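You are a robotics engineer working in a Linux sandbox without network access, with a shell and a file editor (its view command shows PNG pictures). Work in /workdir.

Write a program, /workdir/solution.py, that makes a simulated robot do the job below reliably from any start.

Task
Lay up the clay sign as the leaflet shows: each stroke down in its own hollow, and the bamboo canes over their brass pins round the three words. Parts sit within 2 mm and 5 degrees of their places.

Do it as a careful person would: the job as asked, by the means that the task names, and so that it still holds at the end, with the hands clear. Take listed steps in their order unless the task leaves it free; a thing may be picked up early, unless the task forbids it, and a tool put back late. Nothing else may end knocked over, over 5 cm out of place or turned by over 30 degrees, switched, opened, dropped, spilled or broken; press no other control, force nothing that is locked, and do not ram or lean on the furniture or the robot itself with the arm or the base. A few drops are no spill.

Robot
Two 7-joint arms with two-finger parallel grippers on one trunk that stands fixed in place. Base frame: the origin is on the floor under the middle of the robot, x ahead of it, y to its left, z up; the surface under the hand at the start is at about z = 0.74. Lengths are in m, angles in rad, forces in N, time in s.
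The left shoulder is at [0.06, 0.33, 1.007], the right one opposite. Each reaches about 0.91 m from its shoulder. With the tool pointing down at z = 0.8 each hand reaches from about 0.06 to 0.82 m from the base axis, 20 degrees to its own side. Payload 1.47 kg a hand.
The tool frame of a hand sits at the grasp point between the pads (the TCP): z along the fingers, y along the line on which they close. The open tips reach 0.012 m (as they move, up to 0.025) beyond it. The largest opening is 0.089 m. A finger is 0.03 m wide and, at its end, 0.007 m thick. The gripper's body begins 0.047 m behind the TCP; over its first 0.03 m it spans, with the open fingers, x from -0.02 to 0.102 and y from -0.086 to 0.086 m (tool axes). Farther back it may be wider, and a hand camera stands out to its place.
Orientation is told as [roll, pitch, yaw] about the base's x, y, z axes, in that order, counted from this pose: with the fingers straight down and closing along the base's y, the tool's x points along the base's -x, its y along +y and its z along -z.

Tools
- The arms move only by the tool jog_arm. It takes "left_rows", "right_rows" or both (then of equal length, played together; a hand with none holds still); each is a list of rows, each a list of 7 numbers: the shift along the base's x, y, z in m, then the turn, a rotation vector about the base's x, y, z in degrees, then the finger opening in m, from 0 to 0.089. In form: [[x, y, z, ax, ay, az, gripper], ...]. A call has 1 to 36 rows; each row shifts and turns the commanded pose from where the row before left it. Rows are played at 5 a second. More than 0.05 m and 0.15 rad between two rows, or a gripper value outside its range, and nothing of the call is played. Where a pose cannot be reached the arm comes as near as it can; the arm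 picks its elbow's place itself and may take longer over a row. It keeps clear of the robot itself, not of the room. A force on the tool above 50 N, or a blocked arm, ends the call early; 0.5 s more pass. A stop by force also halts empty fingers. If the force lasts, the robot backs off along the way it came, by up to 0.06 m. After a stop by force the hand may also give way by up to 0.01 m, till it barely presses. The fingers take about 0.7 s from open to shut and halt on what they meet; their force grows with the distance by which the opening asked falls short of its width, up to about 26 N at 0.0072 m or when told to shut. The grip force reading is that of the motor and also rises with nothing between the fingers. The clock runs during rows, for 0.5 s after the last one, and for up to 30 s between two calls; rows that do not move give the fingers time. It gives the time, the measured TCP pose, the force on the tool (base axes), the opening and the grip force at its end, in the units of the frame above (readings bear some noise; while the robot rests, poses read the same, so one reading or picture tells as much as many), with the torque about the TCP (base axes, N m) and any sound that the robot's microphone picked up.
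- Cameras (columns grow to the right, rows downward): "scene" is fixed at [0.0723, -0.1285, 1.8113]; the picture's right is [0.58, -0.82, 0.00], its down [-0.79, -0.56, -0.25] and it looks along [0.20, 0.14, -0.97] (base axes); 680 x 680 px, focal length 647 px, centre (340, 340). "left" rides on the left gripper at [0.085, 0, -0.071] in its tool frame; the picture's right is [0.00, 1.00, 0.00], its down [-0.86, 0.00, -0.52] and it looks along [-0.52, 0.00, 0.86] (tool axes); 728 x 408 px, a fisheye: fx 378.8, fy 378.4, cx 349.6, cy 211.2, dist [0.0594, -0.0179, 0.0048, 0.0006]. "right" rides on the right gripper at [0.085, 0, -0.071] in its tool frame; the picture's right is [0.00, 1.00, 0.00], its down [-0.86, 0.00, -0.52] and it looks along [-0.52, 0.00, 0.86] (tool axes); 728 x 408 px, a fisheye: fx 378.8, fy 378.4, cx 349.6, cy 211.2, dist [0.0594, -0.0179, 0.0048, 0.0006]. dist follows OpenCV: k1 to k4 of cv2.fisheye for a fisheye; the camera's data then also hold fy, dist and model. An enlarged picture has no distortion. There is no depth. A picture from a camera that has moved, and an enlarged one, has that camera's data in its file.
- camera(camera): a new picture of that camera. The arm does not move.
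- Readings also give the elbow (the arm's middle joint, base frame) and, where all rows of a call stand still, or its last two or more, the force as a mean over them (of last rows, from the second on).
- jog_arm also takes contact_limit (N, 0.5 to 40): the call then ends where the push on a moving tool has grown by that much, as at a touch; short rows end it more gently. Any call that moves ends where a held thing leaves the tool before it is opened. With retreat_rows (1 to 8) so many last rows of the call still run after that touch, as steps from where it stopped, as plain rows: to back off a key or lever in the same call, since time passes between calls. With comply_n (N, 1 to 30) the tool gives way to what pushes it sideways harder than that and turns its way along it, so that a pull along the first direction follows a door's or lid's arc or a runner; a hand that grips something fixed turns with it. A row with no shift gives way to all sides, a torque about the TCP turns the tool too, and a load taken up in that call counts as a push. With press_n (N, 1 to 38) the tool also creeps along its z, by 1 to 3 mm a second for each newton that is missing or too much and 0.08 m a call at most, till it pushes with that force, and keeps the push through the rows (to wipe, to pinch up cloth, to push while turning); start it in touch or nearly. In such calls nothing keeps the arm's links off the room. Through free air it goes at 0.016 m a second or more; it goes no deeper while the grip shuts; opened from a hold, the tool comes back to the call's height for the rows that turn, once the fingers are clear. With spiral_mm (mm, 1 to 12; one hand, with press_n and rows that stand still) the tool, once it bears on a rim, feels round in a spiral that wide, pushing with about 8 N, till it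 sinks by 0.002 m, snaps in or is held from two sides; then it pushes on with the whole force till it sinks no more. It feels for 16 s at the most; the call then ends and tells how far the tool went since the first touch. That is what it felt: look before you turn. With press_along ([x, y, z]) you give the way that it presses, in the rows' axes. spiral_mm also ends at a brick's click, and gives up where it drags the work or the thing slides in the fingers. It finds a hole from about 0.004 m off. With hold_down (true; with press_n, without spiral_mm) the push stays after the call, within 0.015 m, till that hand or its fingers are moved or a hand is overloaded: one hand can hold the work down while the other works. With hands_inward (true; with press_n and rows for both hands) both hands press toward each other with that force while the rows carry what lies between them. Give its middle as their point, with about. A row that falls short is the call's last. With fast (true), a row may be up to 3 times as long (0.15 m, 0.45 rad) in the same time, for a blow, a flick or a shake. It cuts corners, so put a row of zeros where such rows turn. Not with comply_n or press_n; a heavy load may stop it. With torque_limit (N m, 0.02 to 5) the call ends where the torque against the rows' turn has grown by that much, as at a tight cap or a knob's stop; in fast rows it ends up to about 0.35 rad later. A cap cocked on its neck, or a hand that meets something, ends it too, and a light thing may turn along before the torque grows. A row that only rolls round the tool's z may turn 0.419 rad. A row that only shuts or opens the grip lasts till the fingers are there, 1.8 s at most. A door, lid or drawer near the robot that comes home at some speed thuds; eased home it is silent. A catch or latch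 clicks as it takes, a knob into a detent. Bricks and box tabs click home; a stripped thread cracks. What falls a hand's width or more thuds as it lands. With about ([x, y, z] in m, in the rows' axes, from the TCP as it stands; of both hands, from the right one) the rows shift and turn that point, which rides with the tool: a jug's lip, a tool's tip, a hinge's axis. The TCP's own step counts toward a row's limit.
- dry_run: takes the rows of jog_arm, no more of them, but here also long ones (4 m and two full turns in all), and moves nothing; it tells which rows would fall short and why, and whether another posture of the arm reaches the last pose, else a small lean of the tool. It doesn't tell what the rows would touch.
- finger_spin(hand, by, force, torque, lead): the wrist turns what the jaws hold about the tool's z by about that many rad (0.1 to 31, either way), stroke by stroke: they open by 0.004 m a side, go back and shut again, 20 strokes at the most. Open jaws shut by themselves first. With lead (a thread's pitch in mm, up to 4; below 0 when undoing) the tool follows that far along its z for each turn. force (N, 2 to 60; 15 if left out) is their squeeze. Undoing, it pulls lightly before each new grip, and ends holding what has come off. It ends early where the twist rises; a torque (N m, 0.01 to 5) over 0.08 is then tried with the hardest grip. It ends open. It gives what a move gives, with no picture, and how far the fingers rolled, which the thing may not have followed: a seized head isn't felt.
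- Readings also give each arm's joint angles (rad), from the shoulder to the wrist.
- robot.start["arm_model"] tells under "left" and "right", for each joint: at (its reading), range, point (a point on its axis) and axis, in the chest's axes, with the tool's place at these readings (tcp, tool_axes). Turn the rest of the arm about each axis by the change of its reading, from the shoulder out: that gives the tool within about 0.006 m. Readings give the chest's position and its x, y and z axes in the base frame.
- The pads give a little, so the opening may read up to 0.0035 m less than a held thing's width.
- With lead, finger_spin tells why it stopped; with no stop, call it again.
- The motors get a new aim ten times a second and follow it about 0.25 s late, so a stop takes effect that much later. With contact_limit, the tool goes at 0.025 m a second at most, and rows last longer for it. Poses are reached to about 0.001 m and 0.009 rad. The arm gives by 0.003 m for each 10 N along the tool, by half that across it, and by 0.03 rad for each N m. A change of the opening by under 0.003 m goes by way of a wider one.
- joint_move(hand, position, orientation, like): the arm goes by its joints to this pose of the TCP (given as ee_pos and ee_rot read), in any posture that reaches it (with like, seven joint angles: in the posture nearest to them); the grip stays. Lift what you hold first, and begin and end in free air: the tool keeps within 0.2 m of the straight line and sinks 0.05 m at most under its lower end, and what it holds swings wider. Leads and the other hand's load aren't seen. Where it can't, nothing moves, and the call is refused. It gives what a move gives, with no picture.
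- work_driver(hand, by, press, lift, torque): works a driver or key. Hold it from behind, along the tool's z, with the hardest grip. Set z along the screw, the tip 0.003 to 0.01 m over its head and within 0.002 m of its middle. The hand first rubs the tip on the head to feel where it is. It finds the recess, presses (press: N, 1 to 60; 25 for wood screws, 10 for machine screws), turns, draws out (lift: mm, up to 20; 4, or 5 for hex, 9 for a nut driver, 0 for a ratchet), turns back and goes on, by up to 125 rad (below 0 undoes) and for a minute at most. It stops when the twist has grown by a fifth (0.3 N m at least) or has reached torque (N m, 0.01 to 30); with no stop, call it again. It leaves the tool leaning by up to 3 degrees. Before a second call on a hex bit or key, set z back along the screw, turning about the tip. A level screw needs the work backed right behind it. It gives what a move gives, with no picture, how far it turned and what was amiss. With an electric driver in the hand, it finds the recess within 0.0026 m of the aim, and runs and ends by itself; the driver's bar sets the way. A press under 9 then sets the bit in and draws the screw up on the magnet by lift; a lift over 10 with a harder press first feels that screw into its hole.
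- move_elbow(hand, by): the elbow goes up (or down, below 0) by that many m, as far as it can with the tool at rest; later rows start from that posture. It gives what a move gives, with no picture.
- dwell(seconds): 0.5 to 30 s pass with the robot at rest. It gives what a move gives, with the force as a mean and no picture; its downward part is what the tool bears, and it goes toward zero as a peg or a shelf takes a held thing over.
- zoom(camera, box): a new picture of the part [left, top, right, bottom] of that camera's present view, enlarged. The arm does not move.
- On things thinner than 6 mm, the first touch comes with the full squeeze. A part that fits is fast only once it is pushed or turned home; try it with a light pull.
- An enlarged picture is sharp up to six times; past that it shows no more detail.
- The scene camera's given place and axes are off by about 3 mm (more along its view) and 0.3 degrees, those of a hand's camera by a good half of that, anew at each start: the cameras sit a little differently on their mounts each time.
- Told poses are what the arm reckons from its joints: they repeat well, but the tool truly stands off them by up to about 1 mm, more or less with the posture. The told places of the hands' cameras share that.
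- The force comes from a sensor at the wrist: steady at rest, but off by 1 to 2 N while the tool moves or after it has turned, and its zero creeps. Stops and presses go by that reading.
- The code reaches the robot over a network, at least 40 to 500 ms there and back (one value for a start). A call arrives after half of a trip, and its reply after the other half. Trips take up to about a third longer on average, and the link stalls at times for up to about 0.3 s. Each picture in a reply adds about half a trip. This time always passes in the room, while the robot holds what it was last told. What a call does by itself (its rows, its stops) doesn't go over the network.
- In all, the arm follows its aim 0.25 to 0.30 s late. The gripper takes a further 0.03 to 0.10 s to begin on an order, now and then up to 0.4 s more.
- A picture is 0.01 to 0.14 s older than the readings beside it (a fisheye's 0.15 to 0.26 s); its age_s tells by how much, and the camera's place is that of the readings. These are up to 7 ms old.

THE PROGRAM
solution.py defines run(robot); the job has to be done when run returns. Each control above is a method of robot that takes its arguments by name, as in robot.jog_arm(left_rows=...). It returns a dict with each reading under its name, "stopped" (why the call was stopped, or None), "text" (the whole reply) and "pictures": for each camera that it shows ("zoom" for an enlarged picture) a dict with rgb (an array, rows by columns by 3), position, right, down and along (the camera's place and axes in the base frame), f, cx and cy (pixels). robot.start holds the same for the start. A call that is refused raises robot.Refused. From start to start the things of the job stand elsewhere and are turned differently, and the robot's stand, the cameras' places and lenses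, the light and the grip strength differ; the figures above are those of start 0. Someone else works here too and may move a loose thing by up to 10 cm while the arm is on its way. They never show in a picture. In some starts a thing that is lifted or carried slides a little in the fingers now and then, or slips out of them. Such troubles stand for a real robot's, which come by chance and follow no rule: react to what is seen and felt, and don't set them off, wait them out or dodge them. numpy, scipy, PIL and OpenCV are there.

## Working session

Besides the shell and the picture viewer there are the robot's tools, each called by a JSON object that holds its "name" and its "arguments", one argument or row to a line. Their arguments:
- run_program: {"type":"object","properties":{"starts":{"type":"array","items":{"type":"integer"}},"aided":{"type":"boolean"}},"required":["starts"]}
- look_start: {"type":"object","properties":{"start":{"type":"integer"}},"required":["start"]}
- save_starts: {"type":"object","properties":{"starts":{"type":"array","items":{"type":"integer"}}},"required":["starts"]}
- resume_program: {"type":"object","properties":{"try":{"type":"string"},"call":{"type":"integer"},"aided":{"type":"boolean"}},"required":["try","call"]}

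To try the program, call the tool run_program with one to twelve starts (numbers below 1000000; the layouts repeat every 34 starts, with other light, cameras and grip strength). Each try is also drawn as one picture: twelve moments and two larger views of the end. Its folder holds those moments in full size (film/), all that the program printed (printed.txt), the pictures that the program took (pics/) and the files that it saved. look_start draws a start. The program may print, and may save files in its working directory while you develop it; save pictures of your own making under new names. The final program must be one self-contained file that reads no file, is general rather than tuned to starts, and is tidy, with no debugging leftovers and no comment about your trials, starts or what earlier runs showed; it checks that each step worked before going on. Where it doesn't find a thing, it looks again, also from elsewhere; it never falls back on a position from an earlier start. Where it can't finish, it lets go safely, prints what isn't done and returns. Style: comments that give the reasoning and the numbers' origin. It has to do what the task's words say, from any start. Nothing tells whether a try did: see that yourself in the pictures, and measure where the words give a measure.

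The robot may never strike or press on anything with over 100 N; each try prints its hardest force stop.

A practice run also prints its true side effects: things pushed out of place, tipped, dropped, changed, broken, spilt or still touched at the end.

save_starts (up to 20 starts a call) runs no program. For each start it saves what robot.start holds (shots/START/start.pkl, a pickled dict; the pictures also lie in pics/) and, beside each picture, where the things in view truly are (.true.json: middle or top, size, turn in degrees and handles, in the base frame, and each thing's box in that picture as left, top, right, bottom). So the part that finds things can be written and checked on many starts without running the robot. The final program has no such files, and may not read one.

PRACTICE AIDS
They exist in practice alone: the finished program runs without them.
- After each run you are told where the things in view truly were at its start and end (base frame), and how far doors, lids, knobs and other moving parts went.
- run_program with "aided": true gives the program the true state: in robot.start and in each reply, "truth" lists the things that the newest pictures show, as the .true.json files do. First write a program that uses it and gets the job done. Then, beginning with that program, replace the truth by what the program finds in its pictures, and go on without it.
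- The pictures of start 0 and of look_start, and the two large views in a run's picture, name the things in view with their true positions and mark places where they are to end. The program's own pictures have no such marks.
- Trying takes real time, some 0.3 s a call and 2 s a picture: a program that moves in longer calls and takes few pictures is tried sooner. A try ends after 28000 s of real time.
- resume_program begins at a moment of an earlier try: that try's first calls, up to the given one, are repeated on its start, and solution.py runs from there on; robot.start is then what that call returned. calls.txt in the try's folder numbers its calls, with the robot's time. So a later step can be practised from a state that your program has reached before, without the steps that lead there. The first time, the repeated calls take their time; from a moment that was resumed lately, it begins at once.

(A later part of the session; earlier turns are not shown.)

```bash
cd /workdir/w; cat src/d_find.py src/f_bench.py
```

```text
# ---------------------------------------------------------------------------
# Finding things without knowing where they are
# ---------------------------------------------------------------------------

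class Chart:
    """A view redrawn as a map of the level plane through `middle`: x across, y down."""

    def __init__(self, view, middle, half, step):
        self.eye, self.step = view.eye, step
        self.corner = middle - np.r_[np.broadcast_to(half, 2), 0]
        columns, rows = np.rint(2 * (middle - self.corner)[:2] / step).astype(int) + 1
        points = self.corner + step * np.dstack(np.meshgrid(range(columns), range(rows), [0]))
        pixels, sparse = view.project(points), points[::4, ::4]
        self.rgb = view.sample(pixels)
        seen = np.float32(view.shows(sparse.reshape(-1, 3)).reshape(sparse.shape[:2]))
        self.seen = view.holds(pixels) & (cv2.resize(seen, (columns, rows)) > 0.99)

    def place(self, cell):
        return self.corner + self.step * np.r_[cell, 0]

    def shadow(self, shape, frame):
        """The convex polygons, in cells, that a shape covers as seen from the eye."""
        polygons = []
        for piece in shape.pieces:
            sight = carry(frame, piece.points) - self.eye
            hits = self.eye + sight * (self.corner[2] - self.eye[2]) / sight[:, 2:]
            polygons.append(cv2.convexHull(np.float32((hits - self.corner)[:, :2] / self.step)))
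        return polygons

    def coloured(self, colour):
        """Where the colour is; gaps as narrow as a cane's rings and holes are closed."""
        mask = np.uint8(colour_score(cv2.GaussianBlur(self.rgb, (3, 3), 0), colour) > 0)
        return self.seen & (cv2.morphologyEx(mask, cv2.MORPH_CLOSE, self.disc(2.5 * MM)) > 0)

    def disc(self, radius):
        width = 2 * round(radius / self.step) + 1
        return cv2.getStructuringElement(cv2.MORPH_ELLIPSE, (width, width))


def fill(polygons, size, corner=0):
    mask = np.zeros(size, np.uint8)
    for polygon in polygons:
        cv2.fillConvexPoly(mask, np.int32(16 * (polygon - corner)), 1, shift=4)
    return mask


def stencil(polygons):
    """The smallest mask that holds the polygons, and its corner."""
    cells = np.vstack(polygons)[:, 0]
    corner = np.floor(cells.min(0)) - 1
    return fill(polygons, (cells.max(0) - corner + 3).astype(int)[::-1], corner), corner


def edge_headings(mask):
    """The headings of a mask's straight edges, longest first."""
    contours, _ = cv2.findContours(np.uint8(mask), cv2.RETR_EXTERNAL, cv2.CHAIN_APPROX_NONE)
    polygons = [cv2.approxPolyDP(contour, 2, True)[:, 0] for contour in contours]
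    edges = np.vstack([np.roll(polygon, 1, 0) - polygon for polygon in polygons])
    headings = []
    for x, y in edges[np.argsort(-length(edges))]:
        if all(abs(np.sin(np.arctan2(y, x) - other)) > 0.07 for other in headings):
            headings.append(np.arctan2(y, x))
    return headings


def guesses(chart, patch, colour):
    """(shape, pose) of the ways in which a part could cover a coloured patch, best first.

    Only those turns are tried that lay the part's longest edge along an edge of the patch.
    """
    votes = np.float32(patch) - (chart.seen & ~chart.coloured(colour))
    middle = pose(chart.place(np.argwhere(patch).mean(0)[::-1]))
    headings = edge_headings(patch)[:4]
    found = []
    for shape in (shape for shape in SHAPES if shape.colour == colour):
        for rest in (turn(aligning(rest, -Z)) for rest in shape.rests):
            plan = [cv2.convexHull(np.float32(carry(rest, piece.points)[:, :2] / (0.5 * MM)))
                    for piece in shape.pieces]
            yaws = np.array(headings) - edge_headings(stencil(plan)[0])[0]
            for yaw in np.r_[yaws, yaws + np.pi]:
                frame = middle @ turn(yaw * Z) @ rest
                mask, corner = stencil(chart.shadow(shape, frame))
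                if np.less(mask.shape, votes.shape).all():
                    scores = cv2.matchTemplate(votes, np.float32(mask), cv2.TM_CCORR)
                    _, score, _, cell = cv2.minMaxLoc(scores)
                    shift = chart.place(cell) - chart.place(corner)
                    found.append((score, shape, pose(shift) @ frame))
    found.sort(key=lambda guess: -guess[0])
    distinct = []
    for score, shape, frame in found:
        if score > 0.75 * found[0][0] and not any(
                shape is other and shape.apart(frame, place)[1] < 12 * DEG
                for other, place in distinct):
            distinct.append((shape, frame))
    return distinct


def wood_colour(chart):
    """The colour of the bench, which is the warmer half of what a hand's camera has in view."""
    rgb = chart.rgb[chart.seen & (chart.rgb[..., 1] > 60) & (chart.rgb.max(2) < 250)]
    order = np.argsort(rgb[:, 0] / (rgb[:, 2] + 1))
    wood = np.median(rgb[order[len(order) // 2:]], axis=0)
    return wood / wood[1]


def search_sign(view, middle):
    """The sign's pose if it is in the view, by its three bright squares in a dark frame."""
    chart = Chart(view, middle, 0.6, 4 * MM)
    bright = np.log(chart.rgb[..., 2] + 10)
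    bright = np.float32(chart.seen * (bright - np.median(bright[chart.seen])))
    outlines = [rectangle(SIGN_HALF)] + [rectangle(TILE_HALF, (x * TILE_PITCH, 0))
                                         for x in (-1, 0, 1)]
    found = []
    for yaw in np.arange(0, 180, 3) * DEG:
        polygons = [carry(turn(yaw * Z), at_height(outline, 0))[:, None, :2] / chart.step
                    for outline in outlines]
        plate, corner = stencil(polygons)
        tiles = fill(polygons[1:], plate.shape, corner)
        pattern = np.float32(tiles / tiles.sum() - (plate - tiles) / (plate - tiles).sum())
        _, score, _, cell = cv2.minMaxLoc(cv2.matchTemplate(bright, pattern, cv2.TM_CCORR))
        found.append((score, pose(chart.place(cell - corner) - TILE_TOP * Z) @ turn(yaw * Z)))
    guess = max(found, key=lambda candidate: candidate[0])[1]
    fits = [fit_sign(guess @ turn(yaw * Z), [view], 6 * MM, spread=(0.02, (0.005, 0.005, 0.1)))
            for yaw in (0, np.pi)]
    best = min(fits, key=lambda fit: fit.misfit)
    search_sign.fits = fits  # DEV
    return best.pose if best.agreement > 0.75 and best.count > 0.4 * len(RIMS[0]) else None

# ---------------------------------------------------------------------------
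# What is known about the bench
# ---------------------------------------------------------------------------

TABLE = 0.74  # from the task
BOARD_THICK = 6 * MM  # the work board; parts lie on it, beside it and across its edge


class Part:
    def __init__(self, shape, frame):
        self.shape, self.pose = shape, frame

    @property
    def position(self):
        return self.pose[:3, 3]

    @property
    def points(self):
        return carry(self.pose, self.shape.skin)

    def rest(self, down=-Z):
        """Which of the shape's resting directions points most nearly down."""
        return max(self.shape.rests, key=lambda rest: self.pose[:3, :3] @ rest @ down)

    @property
    def tilt(self):
        return angle(self.pose[:3, :3] @ self.rest(), -Z)

    @property
    def upright(self):
        return self.rest()[2] == -1

    def face_up(self, outward):
        """Takes the face-up one of look-alike poses; what rolled off the board faces outward."""
        up = Z + 0.5 * outward
        self.pose = max((self.pose @ twin for twin in self.shape.twins),
                        key=lambda frame: round(frame[:3, 2] @ up, 3))

    def levelled(self, down=-Z):
        """The pose laid flat."""
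        return turn(aligning(self.pose[:3, :3] @ self.rest(down), -Z), self.position) @ self.pose

    def look_alikes(self):
        """The other ways of lying that look much the same from afar: rolled, or end for end."""
        middle, found = (self.points.min(0) + self.points.max(0)) / 2, [self.levelled()]
        for yaw, roll in product((0, np.pi), QUARTERS):
            other = Part(self.shape,
                         turn(yaw * Z, middle) @ found[0] @ turn(roll * self.shape.chord))
            if (other.tilt < 50 * DEG and not (yaw and other.rest()[2])
                    and all(self.shape.apart(other.levelled(), frame)[1] > 0.5 for frame in found)):
                found.append(other.levelled())
        return found[1:]


class Leaflet:
    """The leaflet's stand, by the x of its front and the y of its sides.

    The sheet leans back by 30 degrees up to 0.27 m. Its foot is 0.19 m deep and
    may touch the wall, and its prop stands 0.07 m in from the sides.
    """

    def __init__(self, front, right, left):
        def solid(section, margin):
            return Convex(np.array([(front + back, side, TABLE + up) for back, up in section
                                    for side in (right + margin, left - margin)]))

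        self.front, self.middle = front, (right + left) / 2
        whole = [(0, 0), (0.15, 0.27), (0.19, 0.27), (0.19, 0)]
        self.screen = Screen(pose(), solid(whole, 0))
        sheet = solid([(0, 0), (0.15, 0.27), (0.165, 0.27), (0.015, 0)], 0)
        wall = solid(list(product((0.19, 1), (-1, 2))), -2)
        self.solids = [sheet, solid(whole, 0.06), wall]

    def clearance(self, points):
        near = points[points[:, 0] > self.front - 0.05]
        return min(solid.clearance(near) for solid in self.solids)


class Bench:
    def __init__(self):
        self.sign = None
        self.loose = []  # parts posed in the base frame
        self.goals = [Part(shape, home) for shape in SHAPES for home in shape.homes]
        self.laid = []   # those of the goals, posed in the sign's frame, that are reached
        self.spread = np.zeros((0, 3))  # wherever something has lain, there is bench
        self.leaflet = Leaflet(0.45, -1, 1)  # till it is seen: anywhere beyond the hands

    @property
    def board(self):
        """The height of the work board that the sign lies on."""
        return self.sign[2, 3] - SIGN_BASE

    def outward(self, part):
        """Roughly the way off the board from a part; the board is twice as long as the sign."""
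        x, y, _ = carry(inverse(self.sign), part.position)
        beyond = np.sign(x) * max(abs(x) - 1.3 * SIGN_HALF[0], 0)
        return unit(self.sign[:3, :3] @ (beyond, y, 0))

    def parts(self):
        return self.loose + [Part(part.shape, self.sign @ part.pose) for part in self.laid]

    def lacks(self, shape):
        return sum(part.shape is shape for part in self.loose + self.laid) < len(shape.homes)

    def on_sign(self, points):
        return (abs(carry(inverse(self.sign), points)[..., :2]) < SIGN_HALF).all(-1)

    def accept(self, part):
        """Counts a loose part as laid if it is in its place."""
        shape, local = part.shape, inverse(self.sign) @ part.pose
        for goal, twin in product(self.goals, shape.twins):
            gaps = length(carry(local @ twin, shape.marks) - carry(goal.pose, shape.marks))
            if goal.shape is shape and goal not in self.laid and gaps.max() < shape.leeway:
                self.laid.append(goal)
                return True
        return False

    def doubt(self, goal):
        """Counts the part in a place as loose again, which earns it a closer look."""
        self.laid = [part for part in self.laid if part is not goal]
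        self.loose.append(Part(goal.shape, self.sign @ goal.pose))

    def obstacles(self, near, without=None, tiles=True):
        """Points on everything low that the fingers could meet about a part."""
        fixed = [at_height(PINS, z) for z in (TILE_TOP, PIN_TOP)]
        if tiles:
            fixed += [RIMS[0], at_height(along_outline(rectangle(SIGN_HALF), 3 * MM)[0], 0)]
        points = np.vstack([carry(self.sign, np.vstack(fixed))]
                           + [part.points for part in self.parts() if part is not without])
        return points[KDTree(near.points).query(points)[0] < 45 * MM]

    def screens(self, subject):
        """What can spoil a part's outline: what hides it, and its own colour behind it.

        If it lies low, the board may come right up to it.
        """
        x, y, _ = self.outward(subject)
        edge = pose((*subject.position[:2], self.board)) @ turn(np.arctan2(y, x) * Z)
        screens = [self.leaflet.screen, Screen(self.sign, TILES),
                   Screen(edge, prism(rectangle(0.2, (-0.2, 0)), -0.02, -1 * MM))]
        near = KDTree(subject.points)
        for part in self.parts():
            if (near.query(part.points)[0].min() < 0.08
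                    and length(part.position - subject.position) > 4 * MM):
                depth = np.inf if part.shape.colour == subject.shape.colour else 1
                screens += [Screen(part.pose, shell, depth) for shell in part.shape.shells]
        return screens

    def follow_sign(self, view):
        """Brings the sign's pose up to date; tells whether it is about where it was."""
        height = 1 * MM if view.eye[2] < TABLE + 0.25 else 0  # far views misjudge it
        fit = fit_sign(self.sign, [view], 4 * MM, spread=((3 * MM, 3 * MM, height), (0, 0, 0.02)))
        self.last = fit  # DEV
        if fit.agreement > 0.7 and fit.count > 20:
            self.sign = fit.pose
        return self.sign is fit.pose

    def locate_sign(self, view):
        """The same, wherever in the view it is."""
        level = TABLE + BOARD_THICK + SIGN_BASE if self.sign is None else self.sign[2, 3]
        found = search_sign(view, np.array([0.5, 0, level + TILE_TOP]))
        if found is not None:
            flat = turn(aligning(found[:3, 2], Z), found[:3, 3]) @ found
            self.sign = flat if self.sign is None else view.nearer(flat, level - flat[2, 3])
            log("sign", show(self.sign))  # DEV
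        return found is not None

    def measure_leaflet(self, view):
        """Finds the leaflet behind the sign; it may be wherever no bare wood shows."""
        x, y, _ = self.sign[:3, 3]
        front, right, left = x + SIGN_HALF[1], y - 0.3, y + 0.3
        chart = Chart(view, np.array([front + 0.06, y, TABLE]), (0.06, 0.3), 2 * MM)
        white = (colour_score(chart.rgb, "white") > 0) & chart.seen
        across = np.flatnonzero(white.sum(0) > 0.4 * np.maximum(chart.seen.sum(0), 100))
        if len(across) > 8:
            possible = (white | ~chart.seen)[:, across[4:9]].mean(1) > 0.5
            bare = np.flatnonzero(np.convolve(possible, np.ones(5), "same") == 0)
            middle = len(possible) // 2
            ends = (bare[bare < middle].max(initial=-2) + 2,
                    bare[bare > middle].min(initial=2 * middle + 2) - 2)
            front = chart.place((across[0] - 2, 0))[0]
            # Where its width is taken, the sheet has risen by 15 mm.
            right, left = (view.nearer(pose(chart.place((across[6], end))), 15 * MM)[1, 3]
                           for end in ends)
        self.leaflet = Leaflet(front, right, left)
        log("leaflet", (np.array([front, right, left]) - (x, y, y)) / MM)  # DEV

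    def unexplained(self, chart, colour):
        """The patches of a colour that no known part accounts for, the chart's middle first."""
        mask = chart.coloured(colour)
        for part in self.parts():
            if part.shape.colour == colour:
                shadow = fill(chart.shadow(part.shape, part.pose), mask.shape)
                mask &= cv2.dilate(shadow, chart.disc(3 * MM)) == 0
        mask = cv2.morphologyEx(np.uint8(mask), cv2.MORPH_OPEN, chart.disc(1.5 * MM))
        _, labels, stats, middles = cv2.connectedComponentsWithStats(mask)
        thick = labels[cv2.erode(mask, chart.disc(18 * MM)) > 0]  # like a cloth, unlike a part
        order = np.argsort(length(middles - np.array(mask.shape[::-1]) / 2))
        return [labels == label for label in order if label and label not in thick
                and stats[label, cv2.CC_STAT_AREA] * chart.step ** 2 > 90 * MM ** 2]

    def forget_missing(self, chart):
        """Drops the loose parts whose colour isn't about where it should be."""
        near = {colour: cv2.dilate(np.uint8(chart.coloured(colour)), chart.disc(4 * MM))
                for colour in COLOURS}
        for part in list(self.loose):
            shadow = fill(chart.shadow(part.shape, part.pose), chart.seen.shape) > 0
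            seen = shadow & chart.seen
            if seen.sum() > 0.7 * shadow.sum() and near[part.shape.colour][seen].mean() < 0.5:
                log("forgets", part.shape.name, show(part.pose))  # DEV
                self.loose.remove(part)

    def recognise(self, view, points, colour):
        """The part that makes the patch of colour at the points, if any shape fits it."""
        middle = (points.min(0) + points.max(0)) / 2
        if self.on_sign(middle):  # it lies higher, so it is nearer along the line of sight
            middle += (view.eye - middle) * (SIGN_BASE + TILE_TOP) / (view.eye - middle)[2]
        half = length(np.ptp(points, axis=0)) / 2 + 0.03
        chart = Chart(view, middle, half, max(0.7 * MM, half / 170))
        patches = self.unexplained(chart, colour)
        if not patches:
            return None
        best, best_score = None, 1.55  # right shapes get 1.7 or more; buttons and print less
        blank = chart.seen & ~chart.coloured(colour)
        scores = []  # DEV
        for shape, frame in guesses(chart, patches[0], colour)[:6]:
            fit = fit_part(shape, frame, [view], 3 * MM, spread=((0.02, 0.02, 5 * MM), 0.15))
            shadow = fill(chart.shadow(shape, fit.pose), blank.shape) > 0
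            overlap = (shadow & patches[0]).sum() / (patches[0] | shadow & blank).sum()
            # One view tells the distance badly, but the part must rest on something.
            foot = carry(fit.pose, shape.points)[:, 2].min() - self.board
            rest = np.clip(foot, -BOARD_THICK, self.on_sign(middle) * (SIGN_BASE + PART_HEIGHT))
            part = Part(shape, view.nearer(fit.pose, rest - foot))
            part.face_up(self.outward(part))
            # From afar a bar on its side looks much like an upright one, which is likelier.
            score = fit.agreement + overlap + 0.1 * part.upright
            scores.append((round(score, 2), shape.name, round(fit.agreement, 2), round(angle(part.pose[:3, 2], Z) / DEG)))  # DEV
            if score > best_score:
                best, best_score = part, score
        keep("recognise", best, [view], points=points, colour=colour)  # DEV
        if best_score < 1.75: log("doubt", colour, middle / MM, *sorted(scores)[::-1][:2], picture_number())  # DEV
        return best

    def notice(self, arm, view):
        """Brings the parts that a wide view shows up to date."""
        view = view.behind([self.leaflet.screen])
        chart = Chart(view, np.r_[self.sign[:2, 3], self.board + 5 * MM], (0.45, 0.65), 1.5 * MM)
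        self.forget_missing(chart)
        unseen = cv2.dilate(np.uint8(~chart.seen), chart.disc(3 * MM)) > 0
        for colour in COLOURS:
            for patch in self.unexplained(chart, colour):
                wanted = [shape for shape in SHAPES if shape.colour == colour and self.lacks(shape)]
                points = np.array([chart.place(cell[::-1]) for cell in np.argwhere(patch)])
                steep = angle(view.eye - points.mean(0), Z) < 45 * DEG
                if wanted and steep and not (patch & unseen).any():
                    part = self.recognise(arm.zoom(points, 15 * MM), points, colour)
                    if part and part.shape in wanted:
                        self.loose.append(part)
                        self.spread = np.vstack([self.spread, part.points])
                        log_part("found", part, quiet=True)  # DEV
```

```bash
cd /workdir/w; cat src/e_arm.py src/b_model.py
```

```text
# ---------------------------------------------------------------------------
# The arms
# ---------------------------------------------------------------------------

DOWNWARD = pose(axes=np.diag([-1, 1, -1]))
# From the arm model: the links from joint to joint, the kink in the forearm,
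# and how far joint 6 is behind and beside the TCP.
UPPER_ARM, FOREARM, FOREARM_KINK = 0.298, 0.351, 0.222
WRIST_BEHIND, WRIST_BESIDE = 0.247, 0.076
FOLDED, STRETCHED = 0.15, 0.641  # from the shoulder to joint 6: 0.134 and 0.649 less margins
FINGER_HALF, FINGER_THICK = 15.7 * MM, 7.25 * MM
PAD_INSET = 1.1 * MM  # from a finger's edges to its rubber
WIDEST = 0.089
STRIDE = 0.04  # a row through free air
STILL = np.zeros(6)  # a row that doesn't move


class Hitch(Exception):
    """A step did not go as planned; the job lets go, looks again and tries anew."""


def tip_reach(opening):
    """How far the fingertips stand beyond the TCP; they swing forward as they close."""
    return np.interp(opening / MM, (25, 40, 60, 75, 89), (24.7, 23.7, 20.5, 16.8, 12)) * MM


def hand_boxes(opening):
    """Boxes (low and high corner, tool frame) round a hand, measured by the other's camera."""
    gap, tip, half, thick = np.array([opening / 2, tip_reach(opening), FINGER_HALF,
                                      FINGER_THICK]) / MM
    finger = np.array([((-half, gap, -15), (half, gap + thick, tip)),
                       ((-7, gap, -15), (7, gap + 13.5, tip - 9)),  # its back
                       ((-14, gap + 8, -30), (14, gap + 35, -15)),  # its links
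                       ((-14, 0, -47), (14, gap + 50, -30))])
    body = [((-25, -52, -140), (25, 52, -47)),
            ((-57, -45, -260), (45, 45, -80)),   # plug and wrist
            ((25, -15, -100), (110, 15, -65))]   # camera
    return np.vstack([finger, np.sort(finger * (1, -1, 1), axis=1), body]) * MM


@lru_cache
def hand_points(opening):
    """Points along the edges of those boxes."""
    lattice = np.indices((9, 9, 9)).reshape(3, -1).T / 8
    lattice = lattice[(lattice % 1 == 0).sum(1) >= 2]
    return np.vstack([low + lattice * (high - low) for low, high in hand_boxes(opening)])


def hand_clearance(tool, opening, points):
    """The distance from a hand to the nearest of some points; below zero if one is inside."""
    low, high = hand_boxes(opening).swapaxes(0, 1)
    local = carry(inverse(tool), points)[:, None]
    beyond = np.maximum(low - local, local - high)
    return (length(np.maximum(beyond, 0)) + np.minimum(beyond.max(2), 0)).min(initial=1.0)


class Arm:
    """One arm with its gripper and camera. `readings` is shared with the other arm."""

    def __init__(self, robot, side, readings):
        self.robot, self.side, self.readings = robot, side, readings
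        self.outward = 1 if side == "left" else -1
        self.shoulder = readings["chest position"] + np.dot(
            readings["arm_model"][side]["point"][0], readings["chest axes"])
        self.columns = self.shoulder[:2] * [(1, 1), (1, -1)]  # its own, and the other arm's
        self.opening = min(self.width, WIDEST)
        self.load, self.load_width = None, 0  # the part in the fingers, posed in the tool frame
        self.wood = np.ones(3)
        self.read_tool()
        picture = readings["pictures"][side]
        self.lens = View(picture, inverse(self.tool) @ told_pose(picture))  # in the tool frame

    def read_tool(self):
        axes = Rotation.from_euler("xyz", self.readings[self.side + "_ee_rot"]).as_matrix()
        self.tool = pose(self.readings[self.side + "_ee_pos"], axes) @ DOWNWARD

    @property
    def width(self):
        return self.readings[self.side + "_gripper_width"]

    def forearm(self, tool):
        """With the elbow on top, the directions up the forearm and square to it, outward."""
        x, y, z = carry(tool, -WRIST_BEHIND * Z) - self.shoulder
        outward, out = unit(np.array([x, y, 0])), np.hypot(x, y) - WRIST_BESIDE
        span = np.hypot(out, z)
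        cosine = (span ** 2 + FOREARM ** 2 - UPPER_ARM ** 2) / (2 * span * FOREARM)
        rise = np.arccos(min(cosine, 1)) + FOREARM_KINK - np.arctan2(z, out)
        return np.sin(rise) * Z - np.cos(rise) * outward, np.cos(rise) * Z + np.sin(rise) * outward

    def spin(self, tool):
        """The tool's roll from where its camera faces the forearm and joint 7 is at its ends."""
        x, y, _ = self.forearm(tool)[0] @ tool[:3, :3]
        return np.arctan2(-y, x) % (2 * np.pi)

    def unspun(self, tool):
        return tool @ turn(-self.spin(tool) * Z)

    def reaches(self, tool):
        """Within reach, off the arms' columns and out of the parked other arm's way.

        The wrist stays bent outward; if it went straight, joints 5 and 7 would whirl.
        """
        wrist = carry(self.unspun(tool), (WRIST_BESIDE, 0, -WRIST_BEHIND))
        outermost = carry(tool, [(0, 0, 0), (0.09, 0, -0.08), -WRIST_BEHIND * Z])[:, :2]
        least = [(0.15, 0.15, 0), (0.13, 0.13, 0.2)]  # for fingers, camera and wrist
        along, outward = np.dot(self.forearm(tool), -tool[:3, 2])
        return (FOLDED < length(wrist - self.shoulder) < STRETCHED
                and (length(outermost - self.columns[:, None]) > least).all()
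                and self.outward * tool[1, 3] > -0.22
                and along < np.cos(20 * DEG) and outward > 0
                and abs(self.spin(tool) - np.pi) < 165 * DEG)

    def strain(self, tool):
        """A cost for being near the wrist's limits."""
        return (max(abs(self.spin(tool) - np.pi) - 135 * DEG, 0)
                + max(0.45 + self.forearm(tool)[1] @ tool[:3, 2], 0))

    def effort(self, start, end):
        """That, and a cost for the way there."""
        return (self.strain(end) + 0.3 * length(end[:3, 3] - start[:3, 3])
                + 0.1 * abs(self.spin(end) - self.spin(start)))

    def way(self, stops, step):
        """Poses along straight lines through some stops, rolling as joint 7 allows."""
        way = [stops[0]]
        for start, end in zip(stops, stops[1:]):
            shift = end[:3, 3] - start[:3, 3]
            swing = turn_between(self.unspun(start), self.unspun(end))
            roll = self.spin(end) - self.spin(start)
            count = int(max(length(shift) / step, length(swing + roll * start[:3, 2]) / 0.14)) + 1
            way += [pose(share * shift) @ turn(share * swing, start[:3, 3]) @ start
                    @ turn(share * roll * Z) for share in np.arange(1, count + 1) / count]
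        return way

    def rows(self, targets, step):
        way = self.way([self.tool, *targets], step)
        return [np.r_[(end - start)[:3, 3], turn_between(start, end) / DEG]
                for start, end in zip(way, way[1:])]

    def call(self, control, **arguments):
        try:
            self.readings.update(getattr(self.robot, control)(**arguments))
        except self.robot.Refused as refusal:
            raise Hitch(f"{control} was refused ({refusal})") from refusal
        self.read_tool()
        return self.readings

    def play(self, rows, **options):
        """Plays the rows; returns why they were stopped, if they were."""
        rows = [np.r_[row, self.opening].tolist() for row in rows]
        for first in range(0, len(rows), 36):
            batch = {self.side + "_rows": rows[first:first + 36]}
            if self.call("jog_arm", **batch, **options)["stopped"]:
                if "as much as was asked" not in self.readings["stopped"]: log("STOPPED", self.side, self.readings["stopped"][:150])  # DEV
                return self.readings["stopped"]
        return None

    def move(self, *targets, step=STRIDE, rest=2):
        """Through free air. The arm lags and creeps, so it rests for some rows at the end."""
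        stopped = self.play(self.rows(targets, step) + [STILL] * rest)
        log_posture(self)  # DEV
        if stopped or length(self.tool[:3, 3] - targets[-1][:3, 3]) > 6 * MM:
            log(show(self.tool), show(targets[-1]), np.array(self.readings[self.side + "_joint angles"]))  # DEV
            raise Hitch(stopped or f"the {self.side} arm fell short")

    def feel(self, *targets, step, force=4):
        """Goes on till something is touched. Returns how far short of the end that was."""
        self.play(self.rows(targets, step), contact_limit=force)
        return (targets[-1][:3, 3] - self.tool[:3, 3]) @ targets[-1][:3, 2]

    @property
    def twist(self):
        """Rows let the elbow drift aside; from 1.5 rad on, joint 1 runs out of range."""
        return abs(self.readings[self.side + "_joint angles"][2])

    def lift_elbow(self):
        if 0.5 < self.twist < np.pi / 2:
            was = self.twist  # DEV
            with suppress(Hitch):
                self.call("move_elbow", hand=self.side, by=0.3)
            if self.twist > 0.5: log(f"elbow {self.side} {was:.1f} -> {self.twist:.1f}")  # DEV

    def straighten(self):
        """Brings the elbow back on top from any twist. The hand strays by some 50 mm on the way."""
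        x, y, _ = carry(self.tool, -WRIST_BEHIND * Z) - self.shoulder
        heading, roll = self.outward * np.array([-np.arctan2(y, x), np.pi - self.spin(self.tool)])
        with suppress(Hitch):
            self.call("joint_move", hand=self.side, position=self.readings[self.side + "_ee_pos"],
                      orientation=self.readings[self.side + "_ee_rot"],
                      like=[float(heading), 0, 0, 2, 0, 1, float(roll)])
        log("straightened", self.side, np.array(self.readings[self.side + "_joint angles"]))  # DEV

    def grip(self, opening):
        self.opening = min(opening, WIDEST)
        self.play([STILL] * 2)

    def view(self, picture):
        return View(picture, self.tool @ self.lens.pose, self.wood).behind(self.screens())

    def screens(self):
        return [Screen(self.tool, Convex(corners(low - 0.5 * MM, high + 0.5 * MM)))
                for low, high in hand_boxes(self.width)[:-2]]

    def picture(self):
        return self.view(self.call("camera", camera=self.side)["pictures"][self.side])

    def zoom(self, points, margin):
        """An enlarged picture of the points and of `margin` round them."""
        local = carry(inverse(self.tool), points)
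        pixels = np.clip(self.lens.project(local), 0, self.lens.size)
        border = margin * self.lens.focal[0] / length(local - self.lens.eye).min()
        half = np.maximum(np.ptp(pixels, axis=0) / 2 + border, 60)  # sixfold at the most
        middle = (pixels.min(0) + pixels.max(0)) / 2
        box = np.clip([middle - half, middle + half], 0, self.lens.size).ravel().tolist()
        return self.view(self.call("zoom", camera=self.side, box=box)["pictures"]["zoom"])

    def calibrate(self):
        """Finds how the camera sits on its mount from the edges of the hand's own fingers.

        At 40 mm opening their outline lies 15 mm before the tool's axis and ends 22 mm out.
        Dark things behind them mislead, so the hand rolls on and the brightest of
        each pixel is kept, till two rounds agree.
        """
        self.grip(40 * MM)
        side = self.width / 2 + FINGER_THICK
        edges = [((15 * MM, way * side, z * MM), way * Y, Z)
                 for way in (-1, 1) for z in range(5, 20)]
        edges += [((15 * MM, way * (side - y * MM), 22 * MM), Z, Y)
                  for way in (-1, 1) for y in np.linspace(1.5, 5, 8)]
        edges = [np.array(column) for column in zip(*edges)]
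        roll = turn(np.copysign(25 * DEG, np.pi - self.spin(self.tool)) * Z)
        brightest, last_place = 0, np.inf
        for _ in range(6):
            self.move(self.tool @ roll)
            view = self.zoom(carry(self.tool, edges[0]), 8 * MM)
            view.rgb = brightest = np.maximum(view.rgb, brightest)
            view.screens = []
            fit = Fit(partial(finger_gaps, edges), self.tool, [view], 4 * MM, spread=(2 * MM, 0))
            mount = inverse(fit.pose) @ view.pose
            log("mount", self.side, show(inverse(self.tool) @ fit.pose), f"{fit.agreement:.2f}")  # DEV
            if fit.agreement > 0.8 and length(mount[:3, 3] - last_place) < 0.5 * MM:
                self.lens.pose = mount
                return
            last_place = mount[:3, 3]
        print(f"The {self.side} camera keeps its told place: its fingers can't be made out.")

# ---------------------------------------------------------------------------
# The kit. Its sizes were measured in enlarged hand-camera pictures, scaled by
# the arm's own travel. The sign's frame has its origin in the middle, on the
# floor of the hollows, with x along the words and y up the characters.
# ---------------------------------------------------------------------------

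SIGN_HALF = np.array([203, 77]) * MM
SIGN_BASE = 8 * MM     # thickness of the dark plate under the tiles
TILE_HALF = 56 * MM
TILE_PITCH = 126 * MM
TILE_TOP = 5 * MM      # also the depth of the hollows
PIN_TOP = 11.5 * MM
HOLE_RADIUS = 2 * MM   # for pins of radius 1.5 mm
PART_HEIGHT = 14 * MM
STROKE_PLAY = 0.7 * MM  # between a stroke and its hollow, on each side
STROKE_CORNER, STROKE_EDGE = 2.1 * MM, 1.5 * MM  # radii of upright and of level edges
CANE_RADIUS = 6 * MM   # a cane is 12 mm wide, flat below and half round above
COLOURS = ("green", "blue", "red", "bamboo")

# Corners of each hollow in mm from its tile's middle: anticlockwise, down one
# flank and back up the other. The order within a word leaves the fingers room.
HOLLOWS = {
    "angled green": [(-38.65, 13.65), (-39.16, -37.25), (24.68, -36.72), (24.67, -25.44),
                     (-26.86, -24.95), (-27.35, 13.67)],
    "long green": [(-6.13, 41.65), (-6.13, -21.71), (6.18, -21.75), (6.16, 41.65)],
    "short green": [(28.89, 13.55), (28.87, -37.69), (41.17, -37.69), (41.2, 13.48)],
    "angled blue": [(-41.41, 9.92), (-24.67, 9.6), (-28.96, -3.99), (-43.61, -22.28),
                    (-39.29, -26.66), (-19.02, -10.04), (-7.15, 22.57), (-41.8, 20.17)],
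    "hooked blue": [(-4.51, 43.64), (-5.05, -28.87), (-14.5, -28.47), (-16.64, -35.3),
                    (7.24, -45.54), (6.71, 43.64)],
    "curved blue": [(9.79, 0.49), (19.97, -17.94), (39.55, -32.75), (47.68, -19.88),
                    (28.31, -10.03), (15.68, 4.56)],
    "short blue": [(16.97, 9.01), (40.35, 25.11), (30.76, 35.79), (12.26, 14.22)],
    "long red": [(-7.49, 43.77), (-8.04, 8.3), (-18.44, -14.46), (-41.31, -36.03),
                 (-37.53, -40.77), (-9.52, -21.65), (4.07, 5.47), (5.64, 43.4)],
    "curved red": [(5.76, -7.46), (16.02, -27.12), (37.47, -42.79), (45.52, -29.83),
                   (23.94, -18.9), (11.65, -3.64)],
    "short red": [(20.33, 2.25), (46.84, 27.76), (35.96, 37.0), (14.99, 6.83)],
    "drop red": [(-37.86, 17.9), (-33.82, -0.64), (-19.68, 5.53), (-30.6, 21.11)],
}


def rectangle(half, middle=(0, 0)):
    return np.array([(-1, -1), (1, -1), (1, 1), (-1, 1)]) * half + middle


def prism(plan, low, high):
    return Convex(np.vstack([at_height(plan, low), at_height(plan, high)]))


def hollow_outline(name):
    tile = COLOURS.index(name.split()[-1]) - 1
    return np.array(HOLLOWS[name]) * MM + (tile * TILE_PITCH, 0)


def sign_rims():
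    """Points on the upper edges of the tiles, normals that point off the white, and tangents."""
    tiles = [rectangle(TILE_HALF, (tile * TILE_PITCH, 0)) for tile in (-1, 0, 1)]
    found = [along_outline(outline, 4 * MM, margin=2 * MM)
             for outline in tiles + [hollow_outline(name)[::-1] for name in HOLLOWS]]
    points, normals = (np.vstack(part) for part in zip(*found))
    return at_height(points, TILE_TOP), at_height(normals, 0), np.cross(Z, at_height(normals, 0))


class Shape:
    """A solid made of convex pieces; its shells are coarser and 1.5 mm larger."""

    def __init__(self, name, colour, pieces, plans):
        self.name, self.colour = name, colour
        self.pieces = [Convex(piece) for piece in pieces]
        self.shells = [prism(plan, -8 * MM, 8 * MM) for plan in plans]
        self.points = np.vstack([piece.points for piece in self.pieces])
        self.radius = length(self.points).max()
        self.droop = self.radius * 5 * DEG  # allowed for in case it swivels in the fingers
        self.leeway = 1.8 * MM + self.radius * 0.2 * DEG  # the task's 2 mm; lenses err in angle
        self.spacing = np.clip(length(np.ptp(self.points, axis=0)) / 60, 0.4 * MM, 1.2 * MM)

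    def outline(self, eye):
        found = []
        for piece in self.pieces:
            points, normals = piece.outline(eye, self.spacing)
            for other in self.pieces:
                if other is not piece:
                    free = np.isinf(other.entry(eye, points + 0.1 * MM * normals))
                    points, normals = points[free], normals[free]
            found.append((points, normals))
        return [np.vstack(part) for part in zip(*found)]

    def apart(self, first, second):
        """The distance and the angle between two poses, look-alike turns apart."""
        return (length(first[:3, 3] - second[:3, 3]),
                min(length(turn_between(first @ twin, second)) for twin in self.twins))


class Stroke(Shape):
    """A clay stroke. Its frame is at its centre of mass and, in place, parallel to the sign's.

    skin: points on its surface; rests: its directions that can point down when
    it lies; normals: those of the faces that a finger could lie against;
    chord: from end to end; twins: turns that leave it looking the same;
    homes: its place on the sign; entry: height of its foot when it starts to go in;
    marks: the points by which its seat is judged; blur: how vague its edges look.
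    """

    flank = PART_HEIGHT - 2 * STROKE_EDGE  # height of the flat of its sides
    entry = TILE_TOP
    blur = 0.03 * MM
    bare = TILE_TOP + 0.5 * MM  # left free under the fingertips, so that it can go right in

    def __init__(self, name):
        outline = inset(hollow_outline(name), STROKE_PLAY)
        moments = cv2.moments(np.float32(outline / MM))
        middle = np.array([moments["m10"], moments["m01"]]) / moments["m00"] * MM
        core = at_height(inset(outline - middle, STROKE_CORNER), 0)
        round_about = np.array([(np.cos(a), np.sin(a)) for a in np.arange(16) * np.pi / 8])
        bead = np.vstack([
            at_height(round_about * (STROKE_CORNER - STROKE_EDGE * (1 - np.cos(a))),
                      side * (PART_HEIGHT / 2 - STROKE_EDGE * (1 - np.sin(a))))
            for a in np.linspace(0, np.pi / 2, 5) for side in (-1, 1)])
        limbs = [[i, i + 1, -i - 2, -i - 1] for i in range(len(core) // 2 - 1)]
        super().__init__(name + " stroke", name.split()[-1],
                         [(core[limb, None] + bead).reshape(-1, 3) for limb in limbs],
                         [inset(outline - middle, -1.5 * MM)[limb] for limb in limbs])
        rim, _ = along_outline(outline - middle, 1.2 * MM, margin=1.2 * MM)
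        self.skin = np.vstack([at_height(rim, z * MM) for z in np.linspace(-7, 7, 8)])
        spine = (core + core[::-1])[:len(core) // 2] / 2
        self.chord = unit(spine[-1] - spine[0])
        hull = outline[ConvexHull(outline).vertices]
        broad = length(np.roll(hull, -1, 0) - hull) > 0.5 * self.radius
        self.rests = [-Z, Z, *at_height(edge_normals(hull)[broad], 0)]
        self.normals = [Z]
        for normal in at_height(np.vstack([edge_normals(outline), edge_normals(hull)]), 0):
            if abs(np.array(self.normals) @ normal).max() < np.cos(1.5 * DEG):
                self.normals.append(normal)
        self.twins = [pose()]
        if len(limbs) == 1:  # mirror symmetric, and alike above and below
            self.twins.append(turn(np.pi * self.chord))
            if abs(length(core[0] - core[3]) - length(core[1] - core[2])) < 0.5 * MM:
                self.twins += [turn(np.pi * Z) @ twin for twin in self.twins]
        self.homes, self.marks = [pose((*middle, PART_HEIGHT / 2))], self.skin


class Cane(Shape):
    """A bamboo cane along x, with the same attributes as a stroke, and rings and holes."""

    flank = 7.2 * MM
    entry = PIN_TOP
    blur = 0.08 * MM
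    bare = 3.5 * MM  # the pads must reach the flat of its sides; it slides down the last 1.5 mm

    def __init__(self, name, half, hole, rings, homes):
        arc = np.array([(np.cos(a), np.sin(a)) for a in np.linspace(0, np.pi, 25)])
        axis = np.array([0, PART_HEIGHT / 2 - CANE_RADIUS])
        foot = np.array([(-6, -6.2), (-5.2, -7), (5.2, -7), (6, -6.2)]) * MM  # chamfered
        section = np.vstack([CANE_RADIUS * arc + axis, foot])

        def at_stations(points, stations):
            return np.vstack([np.c_[np.full(len(points), x), points] for x in stations])

        super().__init__(name, "bamboo", [at_stations(section, (-half, half))],
                         [rectangle(np.array([half, CANE_RADIUS]) + 1.5 * MM)])
        skin = np.vstack([section[:25:4], foot, np.array([(-6, -1.5), (-6, -4), (6, -1.5), (6, -4),
                                                          (-2, -7), (2, -7)]) * MM])
        self.skin = at_stations(skin, np.linspace(-half, half, int(half / (1.5 * MM))))
        flanks = np.array([(y, z) for y in (-6, 6) for z in (-1, -3, -5)]) * MM
        self.rings = at_stations(np.vstack([section[:25:2], flanks]), rings)
        self.ring_normals = at_stations(np.vstack([arc[::2], unit(flanks * (1, 0))]), 0 * rings)
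        radial = np.tile(at_height(np.vstack([arc[:-1:3], -arc[:-1:3]]), 0), (2, 1))
        self.marks = np.array([-hole * X, hole * X])
        rims = HOLE_RADIUS * radial + np.repeat(self.marks, 16, axis=0)
        rims[:, 2] = axis[1] + np.sqrt(CANE_RADIUS ** 2 - rims[:, 1] ** 2)
        self.holes = rims, -radial, np.cross(Z, radial)
        self.chord, self.normals, self.rests = X, [Y, Z], [-Z, Y, -Y]
        self.twins = [pose(), turn(np.pi * Z)]
        self.homes = [pose((x, y, PART_HEIGHT / 2)) @ turn(yaw * Z) for x, y, yaw in homes]


RIMS = sign_rims()
TILES = prism(rectangle((TILE_PITCH + TILE_HALF, TILE_HALF)), -5 * MM, TILE_TOP + 1 * MM)
STROKES = [Stroke(name) for name in HOLLOWS]
SHORT_CANE = Cane("short cane", 56 * MM, 36 * MM, np.array([-18, 18]) * MM,
                  [(x * TILE_PITCH, 0, np.pi / 2) for x in (-1.5, -0.5, 0.5, 1.5)])
LONG_CANE = Cane("long cane", 196 * MM, 126 * MM, np.arange(-2.5, 3) * 66 * MM,
                 [(0, y * TILE_PITCH, 0) for y in (0.5, -0.5)])
SHAPES = STROKES + [SHORT_CANE, LONG_CANE]  # in the leaflet's order
PINS = np.vstack([carry(home, cane.marks)[:, :2] for cane in SHAPES[-2:] for home in cane.homes])
```

```bash
cd /workdir/w; ls ../runs | tail -30; cat pl.py; for d in ../runs/015*; do echo == $d; cat $d/printed.txt | head -12; done
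```

```text
014_start10
014_start17
014_start18
014_start2
014_start20
014_start25
014_start28
014_start3
014_start31
014_start32
014_start5
014_start8
015_start1009
015_start10777
015_start11858
015_start12999
015_start2022
015_start3050
015_start4113
015_start5247
015_start6381
015_start7412
015_start8575
015_start9630
016_start11858
016_start2022
016_start4113
016_start5247
016_start7412
016_start8575
"""pl.py run from to: timeline of an unlogged try; pl.py run show n n n: montage"""
from vk import *
d=folder(sys.argv[1]);F=sorted(x for x in glob.glob(d+'/pics/*.json') if 'true' not in x and '/000_' not in x)
C=[l.split() for l in open(d+'/calls.txt') if l[0].isdigit()];seq=[];gap=''
for a,c in zip([[0,0]]+C,C):
    if c[3] in('zoom','camera'): seq.append((c[0],c[1],gap));gap=''
    else: gap+=c[3][0]
if sys.argv[2]=='show':
    n=[int(x) for x in sys.argv[5:]];z=int(sys.argv[4])
    mont([cv2.resize(cv2.imread(F[i][:-4]+'png')[:,:,::-1],None,fx=z/728,fy=z/728,interpolation=cv2.INTER_AREA) for i in n],int(sys.argv[3]),labels=[str(i) for i in n])
else:
  print(len(F),len(seq))
  for i,(f,s) in enumerate(zip(F,seq)):
    if int(sys.argv[2])<=i<=int(sys.argv[3]): print(i,f'c{s[0]}',s[2],os.path.basename(f)[4],*np.int32(np.array(json.load(open(f))['position'])*1000),end=' | ')
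== ../runs/015_start1009
angled blue stroke: it isn't where it was; looking again
The sign is laid up.
== ../runs/015_start10777
short cane: it isn't where it was; looking again
The sign is laid up.
== ../runs/015_start11858
short cane: it isn't where it was; looking again
long cane: the sign is not to be found; looking again
The sign is laid up.
== ../runs/015_start12999
The sign is laid up.
== ../runs/015_start2022
short cane: it doesn't seem to lie right; looking again
short cane: something is in the fingers' way; looking again
short cane: something is in the fingers' way; looking again
short cane: something is in the fingers' way; looking again
The sign is laid up.
== ../runs/015_start3050
short cane: it isn't where it was; looking again
The sign is laid up.
== ../runs/015_start4113
short green stroke: stopped in row 1 (left hand): the force on the tool passed its limit at 50 N (the readings are from after the stop); the commanded pose is now the measured one; looking again
hooked blue stroke: something is in the fingers' way; looking again
The sign is laid up.
== ../runs/015_start5247
angled green stroke: the fingers missed it; looking again
short cane: it doesn't seem to lie right; looking again
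The sign is laid up.
== ../runs/015_start6381
angled blue stroke: it isn't where it was; looking again
The sign is laid up.
== ../runs/015_start7412
short cane: it doesn't seem to lie right; looking again
long cane: the left arm fell short; looking again
The sign is laid up.
== ../runs/015_start8575
short blue stroke: it isn't where it was; looking again
short red stroke: it has swivelled in the fingers; looking again
The sign is laid up.
== ../runs/015_start9630
curved blue stroke: it slipped out of the fingers; looking again
long cane: stopped in row 5 (left hand): the held thing left the tool; the commanded pose is now the measured one; looking again
long cane: it slipped out of the fingers; looking again
The sign is laid up.
```

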